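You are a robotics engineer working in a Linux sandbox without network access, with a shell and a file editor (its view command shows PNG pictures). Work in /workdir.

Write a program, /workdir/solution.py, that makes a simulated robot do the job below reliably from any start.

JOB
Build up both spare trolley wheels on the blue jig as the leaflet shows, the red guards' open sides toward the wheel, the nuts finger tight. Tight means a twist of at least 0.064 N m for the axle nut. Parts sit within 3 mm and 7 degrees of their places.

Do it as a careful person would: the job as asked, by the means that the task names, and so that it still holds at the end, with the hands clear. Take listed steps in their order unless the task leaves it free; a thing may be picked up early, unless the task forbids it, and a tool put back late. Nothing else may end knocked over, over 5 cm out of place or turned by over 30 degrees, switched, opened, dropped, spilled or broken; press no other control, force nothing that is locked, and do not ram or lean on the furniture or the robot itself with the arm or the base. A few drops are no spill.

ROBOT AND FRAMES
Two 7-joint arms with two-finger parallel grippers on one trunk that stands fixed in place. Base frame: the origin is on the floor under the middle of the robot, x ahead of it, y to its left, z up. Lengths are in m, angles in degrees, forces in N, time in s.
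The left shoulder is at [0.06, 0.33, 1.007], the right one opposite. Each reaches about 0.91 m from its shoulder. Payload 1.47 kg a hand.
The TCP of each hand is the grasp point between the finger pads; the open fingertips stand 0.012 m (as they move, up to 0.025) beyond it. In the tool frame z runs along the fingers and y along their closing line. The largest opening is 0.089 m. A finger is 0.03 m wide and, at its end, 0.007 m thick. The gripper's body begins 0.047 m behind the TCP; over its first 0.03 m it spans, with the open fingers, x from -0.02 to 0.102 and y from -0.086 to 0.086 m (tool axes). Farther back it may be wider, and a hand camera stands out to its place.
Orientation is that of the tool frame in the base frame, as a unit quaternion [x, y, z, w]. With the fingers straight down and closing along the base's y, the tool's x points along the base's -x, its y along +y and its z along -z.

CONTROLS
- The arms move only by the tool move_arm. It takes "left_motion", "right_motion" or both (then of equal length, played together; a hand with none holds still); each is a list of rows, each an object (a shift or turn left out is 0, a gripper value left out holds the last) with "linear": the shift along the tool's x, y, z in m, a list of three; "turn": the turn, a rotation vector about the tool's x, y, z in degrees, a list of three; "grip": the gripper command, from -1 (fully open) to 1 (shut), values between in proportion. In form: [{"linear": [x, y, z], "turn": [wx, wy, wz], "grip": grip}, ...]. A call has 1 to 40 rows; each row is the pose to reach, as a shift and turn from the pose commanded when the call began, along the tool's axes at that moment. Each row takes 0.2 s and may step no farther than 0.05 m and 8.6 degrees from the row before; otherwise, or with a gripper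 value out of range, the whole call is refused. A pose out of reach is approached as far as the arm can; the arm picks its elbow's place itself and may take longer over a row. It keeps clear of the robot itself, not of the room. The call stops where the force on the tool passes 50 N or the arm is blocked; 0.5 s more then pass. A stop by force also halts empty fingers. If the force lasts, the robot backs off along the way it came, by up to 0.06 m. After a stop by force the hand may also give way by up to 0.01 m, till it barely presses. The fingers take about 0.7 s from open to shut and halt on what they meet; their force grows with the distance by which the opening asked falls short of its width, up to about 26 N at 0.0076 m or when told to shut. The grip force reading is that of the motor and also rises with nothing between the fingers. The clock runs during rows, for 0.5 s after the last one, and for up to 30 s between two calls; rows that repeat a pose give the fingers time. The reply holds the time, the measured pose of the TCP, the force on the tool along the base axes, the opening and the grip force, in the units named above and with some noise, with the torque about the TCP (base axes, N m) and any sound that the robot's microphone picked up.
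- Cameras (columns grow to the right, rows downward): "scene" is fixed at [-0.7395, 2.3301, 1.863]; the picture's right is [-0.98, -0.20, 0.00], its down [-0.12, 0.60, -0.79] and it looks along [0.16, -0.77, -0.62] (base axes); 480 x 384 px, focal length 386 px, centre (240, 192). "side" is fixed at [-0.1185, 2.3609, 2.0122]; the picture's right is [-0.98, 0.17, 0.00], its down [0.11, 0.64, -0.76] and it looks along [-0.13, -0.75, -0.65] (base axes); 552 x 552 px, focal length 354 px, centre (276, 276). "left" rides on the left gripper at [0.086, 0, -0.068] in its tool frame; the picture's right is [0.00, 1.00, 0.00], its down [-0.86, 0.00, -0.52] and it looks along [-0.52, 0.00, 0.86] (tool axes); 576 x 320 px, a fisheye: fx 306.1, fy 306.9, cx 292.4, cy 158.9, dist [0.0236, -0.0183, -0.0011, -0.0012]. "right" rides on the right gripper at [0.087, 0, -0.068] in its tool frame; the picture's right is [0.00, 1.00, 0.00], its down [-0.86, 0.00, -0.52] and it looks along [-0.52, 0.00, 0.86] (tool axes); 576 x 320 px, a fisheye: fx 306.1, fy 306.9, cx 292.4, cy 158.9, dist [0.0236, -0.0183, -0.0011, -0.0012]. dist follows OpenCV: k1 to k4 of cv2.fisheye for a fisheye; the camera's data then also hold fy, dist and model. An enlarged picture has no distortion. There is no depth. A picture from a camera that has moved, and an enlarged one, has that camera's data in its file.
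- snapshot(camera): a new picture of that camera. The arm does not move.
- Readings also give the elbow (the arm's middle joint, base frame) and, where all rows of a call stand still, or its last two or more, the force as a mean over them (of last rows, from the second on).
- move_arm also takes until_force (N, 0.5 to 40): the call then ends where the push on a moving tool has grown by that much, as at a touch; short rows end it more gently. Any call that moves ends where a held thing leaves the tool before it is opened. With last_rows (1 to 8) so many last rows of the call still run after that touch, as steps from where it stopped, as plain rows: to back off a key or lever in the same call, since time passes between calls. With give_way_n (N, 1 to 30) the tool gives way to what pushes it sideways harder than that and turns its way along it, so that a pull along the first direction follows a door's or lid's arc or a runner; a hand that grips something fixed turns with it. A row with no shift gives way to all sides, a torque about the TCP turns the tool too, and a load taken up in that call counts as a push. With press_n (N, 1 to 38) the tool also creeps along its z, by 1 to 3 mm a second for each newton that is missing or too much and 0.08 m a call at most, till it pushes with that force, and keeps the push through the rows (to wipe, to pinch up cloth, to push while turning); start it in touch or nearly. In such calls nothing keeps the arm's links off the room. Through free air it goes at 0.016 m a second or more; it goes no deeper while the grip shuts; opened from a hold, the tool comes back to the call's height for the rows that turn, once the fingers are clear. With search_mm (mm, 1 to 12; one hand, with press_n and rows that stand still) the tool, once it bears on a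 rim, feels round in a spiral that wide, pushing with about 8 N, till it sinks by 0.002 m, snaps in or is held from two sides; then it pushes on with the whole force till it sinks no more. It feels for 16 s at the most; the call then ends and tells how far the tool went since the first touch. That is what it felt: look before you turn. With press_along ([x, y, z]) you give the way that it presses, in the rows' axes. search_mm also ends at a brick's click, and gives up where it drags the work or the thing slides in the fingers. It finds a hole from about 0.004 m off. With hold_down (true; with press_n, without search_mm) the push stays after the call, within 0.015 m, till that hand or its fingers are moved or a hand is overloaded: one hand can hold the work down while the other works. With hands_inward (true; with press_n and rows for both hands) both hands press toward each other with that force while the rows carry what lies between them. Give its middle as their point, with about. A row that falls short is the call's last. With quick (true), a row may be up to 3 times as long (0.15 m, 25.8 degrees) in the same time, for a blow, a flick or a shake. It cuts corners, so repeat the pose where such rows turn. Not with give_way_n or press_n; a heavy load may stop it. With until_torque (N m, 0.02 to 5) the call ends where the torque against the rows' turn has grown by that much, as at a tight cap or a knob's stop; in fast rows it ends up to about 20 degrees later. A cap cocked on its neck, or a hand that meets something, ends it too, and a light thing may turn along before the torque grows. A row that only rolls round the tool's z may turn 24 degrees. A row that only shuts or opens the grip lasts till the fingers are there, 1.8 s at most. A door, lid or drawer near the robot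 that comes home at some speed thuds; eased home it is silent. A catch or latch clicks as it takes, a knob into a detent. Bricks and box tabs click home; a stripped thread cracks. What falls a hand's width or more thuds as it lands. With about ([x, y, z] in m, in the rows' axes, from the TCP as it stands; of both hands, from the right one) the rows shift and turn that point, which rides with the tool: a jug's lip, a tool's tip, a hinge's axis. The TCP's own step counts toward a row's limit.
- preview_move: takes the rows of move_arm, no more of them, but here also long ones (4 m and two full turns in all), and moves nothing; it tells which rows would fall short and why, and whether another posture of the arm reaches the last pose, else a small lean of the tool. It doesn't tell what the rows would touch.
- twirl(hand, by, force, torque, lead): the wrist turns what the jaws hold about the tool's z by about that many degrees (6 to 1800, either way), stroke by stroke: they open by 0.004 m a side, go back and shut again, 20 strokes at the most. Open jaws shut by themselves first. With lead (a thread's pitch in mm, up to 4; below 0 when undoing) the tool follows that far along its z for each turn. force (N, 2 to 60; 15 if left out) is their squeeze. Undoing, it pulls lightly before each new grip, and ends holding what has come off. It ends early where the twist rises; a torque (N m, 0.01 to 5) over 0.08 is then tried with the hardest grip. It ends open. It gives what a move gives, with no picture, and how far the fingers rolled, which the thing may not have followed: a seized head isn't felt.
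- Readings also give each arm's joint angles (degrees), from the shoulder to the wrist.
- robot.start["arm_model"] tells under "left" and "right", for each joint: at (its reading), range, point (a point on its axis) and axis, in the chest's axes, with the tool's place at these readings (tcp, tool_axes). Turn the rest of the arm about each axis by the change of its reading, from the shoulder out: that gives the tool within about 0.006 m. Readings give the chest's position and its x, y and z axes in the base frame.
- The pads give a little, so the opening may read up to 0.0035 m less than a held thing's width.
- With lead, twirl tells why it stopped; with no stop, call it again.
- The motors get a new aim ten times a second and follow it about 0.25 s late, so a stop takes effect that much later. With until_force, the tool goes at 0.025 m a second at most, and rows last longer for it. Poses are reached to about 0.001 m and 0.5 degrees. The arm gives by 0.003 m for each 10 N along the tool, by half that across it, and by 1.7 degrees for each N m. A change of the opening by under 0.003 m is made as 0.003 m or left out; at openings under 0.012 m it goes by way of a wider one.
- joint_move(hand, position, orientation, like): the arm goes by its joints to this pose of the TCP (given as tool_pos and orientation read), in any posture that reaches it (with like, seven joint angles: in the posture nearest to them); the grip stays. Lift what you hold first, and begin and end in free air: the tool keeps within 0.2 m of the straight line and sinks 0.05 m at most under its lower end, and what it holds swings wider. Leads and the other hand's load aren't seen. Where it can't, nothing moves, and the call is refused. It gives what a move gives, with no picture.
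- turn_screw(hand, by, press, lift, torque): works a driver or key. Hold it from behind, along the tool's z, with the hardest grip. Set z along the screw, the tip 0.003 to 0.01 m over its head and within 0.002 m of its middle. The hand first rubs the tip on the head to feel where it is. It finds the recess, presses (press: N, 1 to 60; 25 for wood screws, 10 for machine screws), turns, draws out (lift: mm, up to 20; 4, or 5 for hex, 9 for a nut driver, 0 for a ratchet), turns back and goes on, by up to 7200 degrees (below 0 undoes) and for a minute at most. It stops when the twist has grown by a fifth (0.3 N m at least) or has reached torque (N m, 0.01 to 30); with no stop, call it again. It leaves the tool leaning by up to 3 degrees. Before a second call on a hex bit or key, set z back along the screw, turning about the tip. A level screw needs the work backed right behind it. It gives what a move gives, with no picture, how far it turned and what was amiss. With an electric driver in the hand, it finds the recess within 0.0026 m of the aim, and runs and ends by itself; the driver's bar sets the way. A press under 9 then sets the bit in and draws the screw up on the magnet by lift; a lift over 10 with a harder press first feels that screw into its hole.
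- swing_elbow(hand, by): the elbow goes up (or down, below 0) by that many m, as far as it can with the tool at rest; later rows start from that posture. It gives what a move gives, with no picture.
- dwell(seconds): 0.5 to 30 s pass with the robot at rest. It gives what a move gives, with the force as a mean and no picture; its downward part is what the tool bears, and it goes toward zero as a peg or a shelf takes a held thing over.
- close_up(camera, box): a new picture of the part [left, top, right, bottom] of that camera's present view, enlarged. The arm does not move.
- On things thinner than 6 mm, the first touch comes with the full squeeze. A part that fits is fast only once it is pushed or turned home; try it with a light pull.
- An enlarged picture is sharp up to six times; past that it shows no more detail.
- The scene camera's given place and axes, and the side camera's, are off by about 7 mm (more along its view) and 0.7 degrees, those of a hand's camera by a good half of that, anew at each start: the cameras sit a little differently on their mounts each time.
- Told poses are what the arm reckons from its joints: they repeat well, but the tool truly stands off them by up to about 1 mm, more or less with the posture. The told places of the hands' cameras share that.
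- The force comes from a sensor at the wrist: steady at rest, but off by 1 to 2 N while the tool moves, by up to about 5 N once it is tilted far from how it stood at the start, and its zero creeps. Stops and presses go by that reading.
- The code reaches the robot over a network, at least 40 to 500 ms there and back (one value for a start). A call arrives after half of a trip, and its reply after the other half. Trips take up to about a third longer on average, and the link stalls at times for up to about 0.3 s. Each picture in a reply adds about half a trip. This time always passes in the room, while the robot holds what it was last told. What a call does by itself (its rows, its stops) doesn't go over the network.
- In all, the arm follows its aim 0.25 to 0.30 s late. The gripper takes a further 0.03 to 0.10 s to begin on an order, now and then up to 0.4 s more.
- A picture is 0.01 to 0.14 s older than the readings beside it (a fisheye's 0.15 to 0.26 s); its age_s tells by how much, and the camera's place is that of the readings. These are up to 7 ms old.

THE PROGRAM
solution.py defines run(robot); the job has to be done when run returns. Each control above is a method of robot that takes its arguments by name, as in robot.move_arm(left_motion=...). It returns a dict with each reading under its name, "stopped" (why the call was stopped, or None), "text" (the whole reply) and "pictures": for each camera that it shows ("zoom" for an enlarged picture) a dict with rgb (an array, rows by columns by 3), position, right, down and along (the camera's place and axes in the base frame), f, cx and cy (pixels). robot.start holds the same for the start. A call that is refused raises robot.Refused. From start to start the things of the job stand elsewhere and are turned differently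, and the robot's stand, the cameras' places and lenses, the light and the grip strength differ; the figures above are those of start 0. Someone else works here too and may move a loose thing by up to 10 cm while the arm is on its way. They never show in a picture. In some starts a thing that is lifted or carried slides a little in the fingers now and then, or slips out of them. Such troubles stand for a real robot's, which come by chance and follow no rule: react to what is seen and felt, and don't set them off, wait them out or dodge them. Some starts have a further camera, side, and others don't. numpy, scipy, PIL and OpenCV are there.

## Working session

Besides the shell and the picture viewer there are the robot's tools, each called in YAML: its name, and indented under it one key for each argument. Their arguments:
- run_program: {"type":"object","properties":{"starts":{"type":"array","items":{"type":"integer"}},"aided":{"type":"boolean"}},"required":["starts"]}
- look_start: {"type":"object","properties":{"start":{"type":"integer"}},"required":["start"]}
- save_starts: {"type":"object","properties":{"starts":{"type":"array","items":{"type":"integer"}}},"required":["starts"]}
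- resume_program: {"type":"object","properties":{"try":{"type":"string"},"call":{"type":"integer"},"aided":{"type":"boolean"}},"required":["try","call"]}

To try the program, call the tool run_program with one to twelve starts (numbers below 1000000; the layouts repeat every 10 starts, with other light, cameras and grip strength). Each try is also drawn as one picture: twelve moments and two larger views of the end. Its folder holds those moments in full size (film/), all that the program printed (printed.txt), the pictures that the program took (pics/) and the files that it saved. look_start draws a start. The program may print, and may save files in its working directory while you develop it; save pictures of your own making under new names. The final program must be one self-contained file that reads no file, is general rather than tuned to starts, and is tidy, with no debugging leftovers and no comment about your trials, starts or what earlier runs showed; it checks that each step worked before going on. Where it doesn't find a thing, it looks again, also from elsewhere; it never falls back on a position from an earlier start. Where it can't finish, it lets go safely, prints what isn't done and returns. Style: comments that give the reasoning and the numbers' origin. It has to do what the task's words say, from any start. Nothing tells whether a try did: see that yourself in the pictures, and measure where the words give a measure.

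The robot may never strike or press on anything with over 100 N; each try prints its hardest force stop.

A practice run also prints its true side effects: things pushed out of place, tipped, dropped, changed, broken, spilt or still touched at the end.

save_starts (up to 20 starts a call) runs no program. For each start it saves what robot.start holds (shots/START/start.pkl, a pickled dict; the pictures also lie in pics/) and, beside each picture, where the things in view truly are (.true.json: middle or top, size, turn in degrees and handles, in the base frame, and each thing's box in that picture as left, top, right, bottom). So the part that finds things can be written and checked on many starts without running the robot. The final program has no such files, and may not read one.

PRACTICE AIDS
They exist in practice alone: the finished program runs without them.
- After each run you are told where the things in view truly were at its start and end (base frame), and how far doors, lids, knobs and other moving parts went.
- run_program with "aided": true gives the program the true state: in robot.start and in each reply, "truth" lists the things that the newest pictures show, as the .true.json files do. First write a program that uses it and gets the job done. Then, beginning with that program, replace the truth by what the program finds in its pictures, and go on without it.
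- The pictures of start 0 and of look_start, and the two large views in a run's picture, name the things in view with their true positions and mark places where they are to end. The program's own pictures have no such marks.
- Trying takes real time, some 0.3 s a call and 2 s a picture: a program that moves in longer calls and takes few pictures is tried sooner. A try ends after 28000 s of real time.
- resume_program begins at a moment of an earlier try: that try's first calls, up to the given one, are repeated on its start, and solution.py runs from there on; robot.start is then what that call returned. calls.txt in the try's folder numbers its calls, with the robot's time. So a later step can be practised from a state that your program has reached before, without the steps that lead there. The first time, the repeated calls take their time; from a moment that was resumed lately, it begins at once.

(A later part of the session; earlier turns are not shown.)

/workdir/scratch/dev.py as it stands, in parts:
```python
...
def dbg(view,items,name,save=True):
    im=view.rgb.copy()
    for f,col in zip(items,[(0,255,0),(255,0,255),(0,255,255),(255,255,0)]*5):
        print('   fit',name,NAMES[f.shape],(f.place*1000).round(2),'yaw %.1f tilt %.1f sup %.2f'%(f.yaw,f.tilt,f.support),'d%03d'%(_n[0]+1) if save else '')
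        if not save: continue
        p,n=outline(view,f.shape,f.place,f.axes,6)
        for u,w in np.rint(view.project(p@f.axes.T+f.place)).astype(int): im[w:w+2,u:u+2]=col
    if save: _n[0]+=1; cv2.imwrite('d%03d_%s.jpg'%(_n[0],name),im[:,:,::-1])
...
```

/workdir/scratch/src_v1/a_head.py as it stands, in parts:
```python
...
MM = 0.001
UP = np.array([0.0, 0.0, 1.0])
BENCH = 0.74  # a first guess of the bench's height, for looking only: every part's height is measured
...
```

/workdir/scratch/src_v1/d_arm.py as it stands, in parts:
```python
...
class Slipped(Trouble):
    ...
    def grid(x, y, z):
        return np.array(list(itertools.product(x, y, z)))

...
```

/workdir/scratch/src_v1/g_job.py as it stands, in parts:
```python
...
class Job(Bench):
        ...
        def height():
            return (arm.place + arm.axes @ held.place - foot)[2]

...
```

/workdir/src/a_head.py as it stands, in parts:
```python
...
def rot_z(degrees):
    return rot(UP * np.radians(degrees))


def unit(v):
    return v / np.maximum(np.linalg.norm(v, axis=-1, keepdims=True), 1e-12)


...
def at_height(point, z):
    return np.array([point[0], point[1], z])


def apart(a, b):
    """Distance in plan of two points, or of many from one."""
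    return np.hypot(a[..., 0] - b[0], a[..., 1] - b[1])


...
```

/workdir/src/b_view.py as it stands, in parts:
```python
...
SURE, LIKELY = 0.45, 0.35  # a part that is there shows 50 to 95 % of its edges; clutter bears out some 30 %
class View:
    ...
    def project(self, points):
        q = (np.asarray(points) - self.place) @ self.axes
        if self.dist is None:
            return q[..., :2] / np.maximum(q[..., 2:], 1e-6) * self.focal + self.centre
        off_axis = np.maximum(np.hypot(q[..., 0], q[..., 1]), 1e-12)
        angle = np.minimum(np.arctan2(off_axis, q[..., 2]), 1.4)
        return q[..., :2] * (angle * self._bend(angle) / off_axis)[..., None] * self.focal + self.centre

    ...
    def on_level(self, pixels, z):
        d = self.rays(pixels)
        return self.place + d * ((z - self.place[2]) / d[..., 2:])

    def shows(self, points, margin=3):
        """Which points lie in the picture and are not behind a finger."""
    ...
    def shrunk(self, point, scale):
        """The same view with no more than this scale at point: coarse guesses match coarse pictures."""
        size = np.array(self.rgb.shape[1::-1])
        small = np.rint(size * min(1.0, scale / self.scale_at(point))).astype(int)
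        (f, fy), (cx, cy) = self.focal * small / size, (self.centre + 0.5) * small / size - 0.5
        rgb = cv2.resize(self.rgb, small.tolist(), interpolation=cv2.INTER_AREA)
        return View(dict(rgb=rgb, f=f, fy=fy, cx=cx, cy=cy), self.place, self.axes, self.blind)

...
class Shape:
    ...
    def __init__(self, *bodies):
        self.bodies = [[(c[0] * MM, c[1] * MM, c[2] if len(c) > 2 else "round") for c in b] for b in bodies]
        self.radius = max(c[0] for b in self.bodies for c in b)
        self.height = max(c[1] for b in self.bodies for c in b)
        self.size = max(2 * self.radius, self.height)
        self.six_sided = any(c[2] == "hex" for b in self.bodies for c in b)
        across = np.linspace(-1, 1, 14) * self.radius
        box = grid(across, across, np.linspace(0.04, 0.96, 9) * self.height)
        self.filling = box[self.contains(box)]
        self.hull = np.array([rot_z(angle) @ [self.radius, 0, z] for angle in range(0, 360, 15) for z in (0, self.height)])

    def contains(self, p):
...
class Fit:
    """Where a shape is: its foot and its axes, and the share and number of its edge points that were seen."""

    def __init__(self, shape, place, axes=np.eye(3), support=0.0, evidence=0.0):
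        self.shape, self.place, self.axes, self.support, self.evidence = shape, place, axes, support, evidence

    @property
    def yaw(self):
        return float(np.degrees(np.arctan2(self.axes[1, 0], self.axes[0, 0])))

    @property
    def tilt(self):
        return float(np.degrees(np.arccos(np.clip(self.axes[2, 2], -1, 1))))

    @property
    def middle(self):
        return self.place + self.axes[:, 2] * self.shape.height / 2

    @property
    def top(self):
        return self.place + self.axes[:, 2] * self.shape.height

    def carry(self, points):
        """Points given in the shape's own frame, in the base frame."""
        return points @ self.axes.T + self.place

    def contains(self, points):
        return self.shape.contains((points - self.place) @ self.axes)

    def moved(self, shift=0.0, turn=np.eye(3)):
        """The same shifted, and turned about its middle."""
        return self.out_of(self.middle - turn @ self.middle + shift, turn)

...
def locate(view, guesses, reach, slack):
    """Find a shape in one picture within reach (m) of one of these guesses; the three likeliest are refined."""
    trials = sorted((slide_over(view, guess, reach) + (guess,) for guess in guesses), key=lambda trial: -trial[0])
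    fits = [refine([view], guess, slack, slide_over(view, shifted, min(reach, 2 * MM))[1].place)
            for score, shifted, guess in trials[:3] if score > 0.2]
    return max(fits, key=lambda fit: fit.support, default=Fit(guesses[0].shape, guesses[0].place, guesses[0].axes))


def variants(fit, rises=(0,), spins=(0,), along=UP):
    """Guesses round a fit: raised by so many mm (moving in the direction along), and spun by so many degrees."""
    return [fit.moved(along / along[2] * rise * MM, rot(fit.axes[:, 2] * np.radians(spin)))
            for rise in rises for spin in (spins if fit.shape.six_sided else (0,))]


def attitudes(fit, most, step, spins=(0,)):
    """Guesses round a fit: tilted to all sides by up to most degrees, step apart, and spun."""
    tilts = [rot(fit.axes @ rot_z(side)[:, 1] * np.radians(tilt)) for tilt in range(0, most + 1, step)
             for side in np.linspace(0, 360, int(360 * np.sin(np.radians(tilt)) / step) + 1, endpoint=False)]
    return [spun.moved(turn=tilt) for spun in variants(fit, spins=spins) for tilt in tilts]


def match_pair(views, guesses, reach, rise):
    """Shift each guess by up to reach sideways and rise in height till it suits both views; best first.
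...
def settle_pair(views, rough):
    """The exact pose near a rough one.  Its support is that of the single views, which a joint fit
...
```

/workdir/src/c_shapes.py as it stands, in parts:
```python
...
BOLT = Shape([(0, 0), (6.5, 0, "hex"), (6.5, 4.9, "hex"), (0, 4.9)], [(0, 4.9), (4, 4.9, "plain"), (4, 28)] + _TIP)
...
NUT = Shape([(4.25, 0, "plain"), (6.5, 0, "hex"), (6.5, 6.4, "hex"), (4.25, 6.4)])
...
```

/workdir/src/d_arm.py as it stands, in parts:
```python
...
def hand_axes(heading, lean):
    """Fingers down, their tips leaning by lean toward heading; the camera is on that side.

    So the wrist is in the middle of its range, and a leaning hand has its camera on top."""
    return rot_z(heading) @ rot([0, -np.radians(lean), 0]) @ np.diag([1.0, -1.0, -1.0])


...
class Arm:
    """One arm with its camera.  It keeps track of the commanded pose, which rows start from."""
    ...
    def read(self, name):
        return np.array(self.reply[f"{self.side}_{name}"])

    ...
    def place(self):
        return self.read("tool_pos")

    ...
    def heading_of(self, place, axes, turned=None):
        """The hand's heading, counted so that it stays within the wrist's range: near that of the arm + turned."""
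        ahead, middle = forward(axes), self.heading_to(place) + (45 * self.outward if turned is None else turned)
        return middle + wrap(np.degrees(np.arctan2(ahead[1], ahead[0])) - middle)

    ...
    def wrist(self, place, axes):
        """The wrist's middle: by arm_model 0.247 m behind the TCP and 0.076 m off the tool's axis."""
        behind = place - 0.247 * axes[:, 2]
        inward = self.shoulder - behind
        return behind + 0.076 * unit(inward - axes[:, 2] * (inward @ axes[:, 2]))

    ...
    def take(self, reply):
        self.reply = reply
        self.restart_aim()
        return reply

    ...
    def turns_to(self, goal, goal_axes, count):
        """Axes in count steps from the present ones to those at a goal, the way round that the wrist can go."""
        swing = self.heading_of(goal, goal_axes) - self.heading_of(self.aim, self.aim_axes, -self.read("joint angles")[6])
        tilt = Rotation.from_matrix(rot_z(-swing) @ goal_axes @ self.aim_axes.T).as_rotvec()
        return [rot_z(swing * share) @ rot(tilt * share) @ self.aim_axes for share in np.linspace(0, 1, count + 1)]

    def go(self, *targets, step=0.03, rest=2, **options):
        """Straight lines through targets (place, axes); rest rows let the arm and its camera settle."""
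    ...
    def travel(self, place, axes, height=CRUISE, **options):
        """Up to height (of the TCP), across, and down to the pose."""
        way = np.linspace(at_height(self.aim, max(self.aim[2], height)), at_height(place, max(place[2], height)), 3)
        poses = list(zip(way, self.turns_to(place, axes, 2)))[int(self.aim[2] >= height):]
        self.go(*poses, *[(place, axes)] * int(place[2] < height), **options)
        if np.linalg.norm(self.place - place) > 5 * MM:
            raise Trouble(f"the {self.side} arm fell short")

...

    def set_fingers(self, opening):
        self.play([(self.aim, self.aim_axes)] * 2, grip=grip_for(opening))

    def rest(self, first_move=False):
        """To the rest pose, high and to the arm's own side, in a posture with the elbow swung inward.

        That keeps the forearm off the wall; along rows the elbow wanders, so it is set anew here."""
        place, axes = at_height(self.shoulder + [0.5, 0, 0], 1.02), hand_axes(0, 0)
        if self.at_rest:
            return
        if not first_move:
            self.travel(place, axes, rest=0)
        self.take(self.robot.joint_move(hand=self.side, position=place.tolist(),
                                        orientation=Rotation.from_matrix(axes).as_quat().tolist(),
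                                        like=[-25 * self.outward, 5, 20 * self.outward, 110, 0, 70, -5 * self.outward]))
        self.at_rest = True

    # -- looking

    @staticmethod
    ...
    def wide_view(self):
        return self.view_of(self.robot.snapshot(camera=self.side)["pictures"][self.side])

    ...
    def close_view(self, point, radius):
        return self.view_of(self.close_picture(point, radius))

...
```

```bash
cd /workdir; python3 - <<'E'
import re
p='src/b_view.py'; s=open(p).read()
s=s.replace('''        self.hull = np.array([rot_z(angle) @ [self.radius, 0, z] for angle in range(0, 360, 15) for z in (0, self.height)])
''','''        self.hull = np.array([rot_z(angle) @ [self.radius, 0, z] for z in (0, self.height) for angle in range(0, 360, 15)])
        cut = grid([0], np.linspace(0, 1.2 * self.radius, 120), np.linspace(0, 0.999 * self.height, 120)).reshape(120, 120, 3)
        self.profile = cut[:, 0, 1], np.where(self.contains(cut), cut[..., 2], -1).max(1)  # its top by the radius
''')
s=s.replace('''    def moved(self, shift=0.0, turn=np.eye(3)):''','''    @property
    def hull(self):
        return self.carry(self.shape.hull)

    def roof(self, points, margin):
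        """The height of its top under each point; with a margin, or tilted, it counts as a larger cylinder."""
        off = apart(points, self.middle)
        if margin or self.tilt > 3:
            return np.where(off < apart(self.hull, self.middle).max() + margin, self.hull[:, 2].max(), 0)
        return self.place[2] + np.interp(off, *self.shape.profile)

    def moved(self, shift=0.0, turn=np.eye(3)):''')
open(p,'w').write(s)
p='src/d_arm.py'; s=open(p).read()
s=s.replace('''        swing = self.heading_of(goal, goal_axes) - self.heading_of(self.aim, self.aim_axes, -self.read("joint angles")[6])
''','''        turned = self.outward * self.read("joint angles")[6]
        swing = self.heading_of(goal, goal_axes) - self.heading_of(self.aim, self.aim_axes, turned)
''')
s=s.replace('''        self.take(self.robot.joint_move(hand=self.side, position=place.tolist(),
                                        orientation=Rotation.from_matrix(axes).as_quat().tolist(),
                                        like=[-25 * self.outward, 5, 20 * self.outward, 110, 0, 70, -5 * self.outward]))
''','''        try:
            self.take(self.robot.joint_move(
                hand=self.side, position=place.tolist(), orientation=Rotation.from_matrix(axes).as_quat().tolist(),
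                like=[-25 * self.outward, 5, 20 * self.outward, 110, 0, 70, -5 * self.outward]))
        except self.robot.Refused:
            self.travel(place, axes, rest=0)
''')
s=s.replace('''    def set_fingers(self, opening):''','''    def rise(self, height):
        self.go((at_height(self.aim, max(self.aim[2], height)), self.aim_axes), rest=0)

    def set_fingers(self, opening):''')
open(p,'w').write(s)
E
cat > src/e_plan.py <<'E'

# ---------------------------------------------------------------- the bench

WALL_GAP = 0.04  # from the bench's right edge to the wall beside it (felt with the hand)
BOARD, JIG, SOCKET_TOP = 0.010, 0.014, 0.0243  # heights over the bench
PIXEL = 2 * MM
CELL = 0.04  # a sweep tries each shape once in each such square; an enlarged picture holds 3 by 3 of them
LEVELS = (0, 9, 18)  # mm over the bench: parts stand on it, on the boards or on their pegs
TILE = 0.09  # a hunt takes a pair of pictures of each such square


def room_in(area):
    """How far each pixel of a map lies inside an area."""
    return ndimage.distance_transform_edt(np.pad(area, 1))[1:-1, 1:-1] * PIXEL


def cheapest_way(cost, start, goal):
    """The cells of a map (as flat indices) that lead from start to goal at the least cost."""
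    index = np.arange(cost.size).reshape(cost.shape)
    pairs = [(index[1:], index[:-1], 1), (index[:, 1:], index[:, :-1], 1),
             (index[1:, 1:], index[:-1, :-1], 1.41), (index[1:, :-1], index[:-1, 1:], 1.41)]
    a, b, length = np.hstack([[a.ravel(), b.ravel(), np.full(a.size, length)] for a, b, length in pairs])
    a, b = a.astype(int), b.astype(int)
    graph = sparse.csr_matrix(((cost.flat[a] + cost.flat[b]) * length, (a, b)), (cost.size, cost.size))
    onward, way = dijkstra(graph, directed=False, indices=goal, return_predecessors=True)[1], [start]
    while way[-1] != goal:
        way.append(onward[way[-1]])
    return way


class Ground:
    """A map of the bench, pieced together from wide pictures; rows run along x, columns along y."""

    def __init__(self, sockets=()):
        self.level = np.mean([socket.top[2] - SOCKET_TOP for socket in sockets]) if sockets else BENCH
        self.points = [0.44, -0.7, self.level] + np.moveaxis(np.mgrid[:320, :680, :1][..., 0], 0, -1) * PIXEL
        self.blue = self.top = self.jig = np.zeros(self.points.shape[:2], bool)
        self.height, self.wall = np.zeros(self.blue.shape), -np.inf
        if sockets:  # the jig is as blue as the bench: it measures 0.24 by 0.10 m round its sockets
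            along = unit(sockets[0].place - sockets[1].place)
            off = self.points - (sockets[0].place + sockets[1].place) / 2
            self.jig = (abs(off @ along) < 0.12) & (abs(off @ np.cross(along, UP)) < 0.05)

    def blue_in(self, view, rise):
        """Where the picture shows the bare top, if all in it lay so high over the bench."""
        points = self.points + UP * rise
        seen = view.shows(points) & (abs(points - view.place - [0.04, 0, 0])[..., :2] < (0.24, 0.36)).all(-1)
        redrawn = cv2.remap(view.rgb, view.project(points).astype(np.float32), None, cv2.INTER_LINEAR)
        tone = np.log(cv2.GaussianBlur(redrawn, (0, 0), 0.7) + 8.0)
        # The top is the bluest large thing in view, whatever the colour cast; in these logarithms grey
        # lies some 0.4 below it.
        blueness = tone[..., 2] - tone[..., 0]
        blueness -= np.percentile(blueness[seen & (points[..., 0] > 0.52)], 80)
        labels, _ = ndimage.label(ndimage.binary_opening(seen & (blueness > -0.17), np.ones((3, 3))))
        return labels == np.argmax([0, *np.bincount(labels.ravel())[1:]])

    def add(self, view):
        # What a board hides at the bench's level and also at that of its own top is just its footprint.
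        self.blue = self.blue | self.blue_in(view, 0) | self.blue_in(view, BOARD)
        # Things on the bench lie within the hull of the blue.  So does the leaflet at the back, beyond the
        # jig and the boards; unlike them it has no blue behind it.
        hull = cv2.convexHull(np.argwhere(self.blue)[:, ::-1].astype(np.int32))
        self.top = cv2.fillConvexPoly(np.zeros(self.blue.shape, np.uint8), hull, 1) > 0
        self.top &= (np.cumsum(self.blue[::-1], 0)[::-1] > 0) | (self.points[..., 0] < 0.8)
        covered = self.top & ~self.blue
        boards = covered & (room_in(room_in(covered) < 0.055) < 0.08)  # wider than a wheel; out to the corners
        self.height = np.maximum(BOARD * boards, JIG * self.jig)
        self.off_top = ndimage.distance_transform_edt(~self.top) * PIXEL
        self.wall = self.points[0, int(np.percentile(self.blue.argmax(1)[self.blue.any(1)], 20)), 1] - WALL_GAP

    def pixel_of(self, points):
        index = np.rint((points - self.points[0, 0])[..., :2] / PIXEL).astype(int)
        return tuple(np.clip(index, 0, np.array(self.blue.shape) - 1).T)

    def under(self, points):
        return self.level + self.height[self.pixel_of(points)]

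    def near_top(self, point, within):
        """False for the floor, the next bench and the leaflet with its pictures of parts."""
        return self.off_top[self.pixel_of(point)] < within


class Bench:
    """The two arms, and what they have seen of the bench."""

    def __init__(self, robot):
        self.left, self.right = self.arms = Arm(robot, "left"), Arm(robot, "right")
        self.ground = Ground()
        self.loose = []  # parts still to be fitted
        self.fixed = []  # sockets, fitted parts and emptied pegs
        self.mistaken = []  # finds that a closer look did not bear out

    def make_way_for(self, arm):
        for other in self.arms:
            if other is not arm:
                other.rest()
        return arm

    def found(self, shape):
        return sorted((part for part in self.loose if part.shape is shape), key=lambda part: -part.support)

    # -- the sweep, for upright parts

    def note(self, fit, view):
        """Keep a find, unless a thing with more edges to show for it lies on the same line of sight.

        A bearing's inner ring, for one, passes for a spacer."""
        def in_line(thing):
            return np.linalg.norm(np.cross(unit(fit.middle - view.place), thing.middle - fit.middle)) < 0.015

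        rivals = list(filter(in_line, self.loose))
        known = self.fixed + [find for find in self.mistaken if find.shape is fit.shape]
        if not any(map(in_line, known)) and all(fit.evidence > rival.evidence for rival in rivals):
            self.loose = [part for part in self.loose if part not in rivals] + [fit]
            dbg(view, [fit], 'find', False)  # DEV

    def scan(self, view, cell, shapes):
        ray = unit(cell - view.place)
        for shape in shapes:
            middle = view.on_level(view.project(cell), self.ground.level + shape.height / 2)
            levels = LEVELS if shape.radius > 0.01 else LEVELS[1:2]  # a small part looks the same at all of them
            guesses = variants(Fit(shape, middle - UP * shape.height / 2), levels, range(0, 60, 15), ray)
            fit = locate(view, guesses, 0.6 * CELL, (0.03, 0.004, 0))
            if fit.support > SURE and self.ground.near_top(fit.place, shape.radius + 0.005):
                self.note(fit, view)

    def sweep(self, shapes, near, shift=0.0):
        """Look the bench over for these shapes, beginning round the point near; yields after each picture.

        From 0.36 m up, each lookout has two rows of three tiles in the part of the picture that the fingers
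        leave clear.  With a shift, all is seen from elsewhere and under other glints."""
        def squares(middle, size, rows):
            return sorted((middle + size * np.array([x, y, 0]) for x in rows for y in (-1, 0, 1)),
                          key=lambda square: apart(square, near))

        shift = np.array([0.4 * shift, shift, self.ground.level])
        blocks = [(shift + [x, y, 0.015], shift + [eye, max(y, -0.32), 0.36], lean)
                  for x, eye, lean in ((0.61, 0.64, 17), (0.85, 0.77, 31)) for y in (-0.42, -0.06, 0.3)]
        for middle, eye, lean in sorted(blocks, key=lambda block: apart(block[0], near)):
            arm, axes = self.make_way_for(self.left if eye[1] > 0.1 else self.right), hand_axes(0, lean)
            arm.travel(eye - axes @ arm.mount[0], axes, step=0.04, grip=-1)
            self.ground.add(arm.wide_view())
            for tile in squares(middle, 3 * CELL, (-0.5, 0.5)):
                cells = [cell for cell in squares(tile, CELL, (-1, 0, 1)) if self.ground.near_top(cell, CELL)]
                if cells:
                    view = arm.close_view(tile, 2 * CELL)
                    for cell in cells:
                        self.scan(view, cell, shapes)
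                    yield

    def search(self, shapes, near, enough):
        """Sweep until enough() holds, from other lookouts if need be."""
        return enough() or any(enough() for shift in (0.05, 0.0) for _ in self.sweep(shapes, near, shift))

    # -- the hunt, for a part that may lie any way

    def look_twice(self, spot, radius, back):
        """Enlarged pictures of what lies within radius of spot, from two places 0.14 m apart and 0.23 m up."""
        arm = self.make_way_for(self.left if spot[1] > 0.05 else self.right)
        above = np.array([min(spot[0], 0.78) - back, max(spot[1], self.ground.wall + 0.2), self.ground.level + 0.23])
        axes, views = hand_axes(0, 22 + np.degrees(np.arctan2(spot[0] - above[0], 0.22))), []
        for eye in sorted((above + [0, aside, 0] for aside in (-0.07, 0.07)), key=lambda eye: apart(eye, arm.place)):
            arm.travel(eye - axes @ arm.mount[0], axes, grip=-1)
            views.append(arm.close_view(spot, radius))
        return views

    def could_lie(self, fit):
        """Not off the bench, sunk into it, or where some other thing is."""
        filling = fit.carry(fit.shape.filling)
        return (self.ground.near_top(fit.middle, fit.shape.radius + 0.005)
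                and filling[:, 2].min() > self.ground.level - 0.004
                and all(apart(fit.middle, part.middle) > min(part.shape.radius, 0.012) for part in self.loose)
                and all(thing.contains(filling).mean() < 0.2 for thing in self.loose + self.fixed))

    def recognise(self, views, shape, spot, most_tilt):
        """The best match in a pair of views, at any height up to that of a full stack."""
        small = [view.shrunk(spot, 44 / shape.size) for view in views]
        heights = shape.radius / 2 + np.arange(0.003, 0.062, 0.016)
        middles = [Fit(shape, at_height(spot, self.ground.level + height - shape.height / 2)) for height in heights]
        spins = (0, 20, 40) if shape is NUT else (0,)
        guesses = [guess for fit in middles for guess in attitudes(fit, most_tilt, 10 if shape is BOLT else 15, spins)]
        roughs = []
        for rough in filter(self.could_lie, itertools.islice(match_pair(small, guesses, TILE / 2, 0.008), 400)):
            if len(roughs) < 3 and all(np.linalg.norm(rough.middle - other.middle) + np.linalg.norm(rough.top - other.top)
                                       > shape.size / 3 for other in roughs):
                roughs.append(rough)
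        fits = [settle_pair(views, rough) for rough in roughs]
        dbg(views[0], fits, 'tile')  # DEV
        return max(filter(self.could_lie, fits), key=lambda fit: fit.support, default=middles[0])

    def hunt(self, shape, near, reach):
        """The exact pose of a part that is not among the known ones, in widening rings round near; or None."""
        steps = np.arange(-round(reach / TILE), round(reach / TILE) + 1) * TILE
        spots = [spot for spot in grid(near[0] + steps, near[1] + steps, [self.ground.level + 0.02])
                 if self.ground.near_top(spot, TILE / 2)]
        for spot, back in sorted(itertools.product(spots, (0.0, 0.06)), key=lambda way: apart(way[0], near) + way[1]):
            views = self.look_twice(spot, TILE / 2 + shape.size / 2 + 0.012, back)
            for most_tilt in (0, 90):
                fit = self.recognise(views, shape, spot, most_tilt)
                if fit.support > LIKELY:
                    close = self.look_twice(fit.middle, shape.size / 2 + 0.014, back)
                    fit = settle_pair(close, fit)
                    dbg(close[0], [fit], 'hunt')  # DEV
                    if fit.support > SURE and self.could_lie(fit):
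                        return fit
        return None

    # -- room to move in

    def headroom(self, points, margin=0.0, but=None):
        """By how much these points clear the things under them; loose ones are known to some 4 mm only."""
        roofs = ([thing.roof(points, margin) for thing in self.fixed]
                 + [part.roof(points, margin + 0.004) + 0.002 for part in self.loose if part is not but])
        return (points[:, 2] - np.max(roofs, 0)).min()

    def off_wall(self, arm, place, axes, points):
        """The room left beside the wall; the forearm's end reaches 0.086 m round the wrist (felt on the wall)."""
        return min(points[:, 1].min(), arm.wrist(place, axes)[1] - 0.086) - self.ground.wall - 0.008

    def free_spot(self, shape):
        """A bare place for a part, as near as may be to where both arms work best."""
        points = self.ground.points
        room = room_in(self.ground.blue & ~self.ground.jig)
        for thing in self.loose + self.fixed:
            room = np.minimum(room, apart(points, thing.middle) - thing.shape.size / 2)
        cost = apart(points, np.array([0.56, -0.12])) + 20 * np.maximum(shape.size / 2 + 0.03 - room, 0)
        return points.reshape(-1, 3)[cost.argmin()]

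    def route(self, arm, start, goal, radius):
        """Points 10 mm apart that lead a part over ground where it would land flat and harm nothing, if it fell."""
        ground, coarse = self.ground, np.s_[::5, ::5]
        points, flat = ground.points[coarse], room_in(ndimage.laplace(ground.height) == 0)[coarse]
        cost = 1.0 + 8 * (flat < radius + 0.012)
        for thing in self.loose + self.fixed:
            gap, tall = apart(points, thing.middle) - thing.shape.radius - radius, thing.top[2] > ground.level + 0.035
            cost = np.maximum(cost, 30 * (gap < 0.025) if tall else 9 * (gap < 0.012))
        cost += 30 * (room_in(ground.top)[coarse] < radius + 0.015) + 10 * (points[..., 1] < ground.wall + 0.13)
        cost += 300 * (apart(points, arm.shoulder) > max(apart(start, arm.shoulder), apart(goal, arm.shoulder)) + 0.01)
        cells = cheapest_way(cost, apart(points, start).argmin(), apart(points, goal).argmin())
        way = ndimage.uniform_filter1d(points.reshape(-1, 3)[cells], 3, axis=0, mode="nearest")
        return np.vstack([at_height(start, ground.level), way[1:-1], at_height(goal, ground.level)])
E
```

```text
(no output)
```

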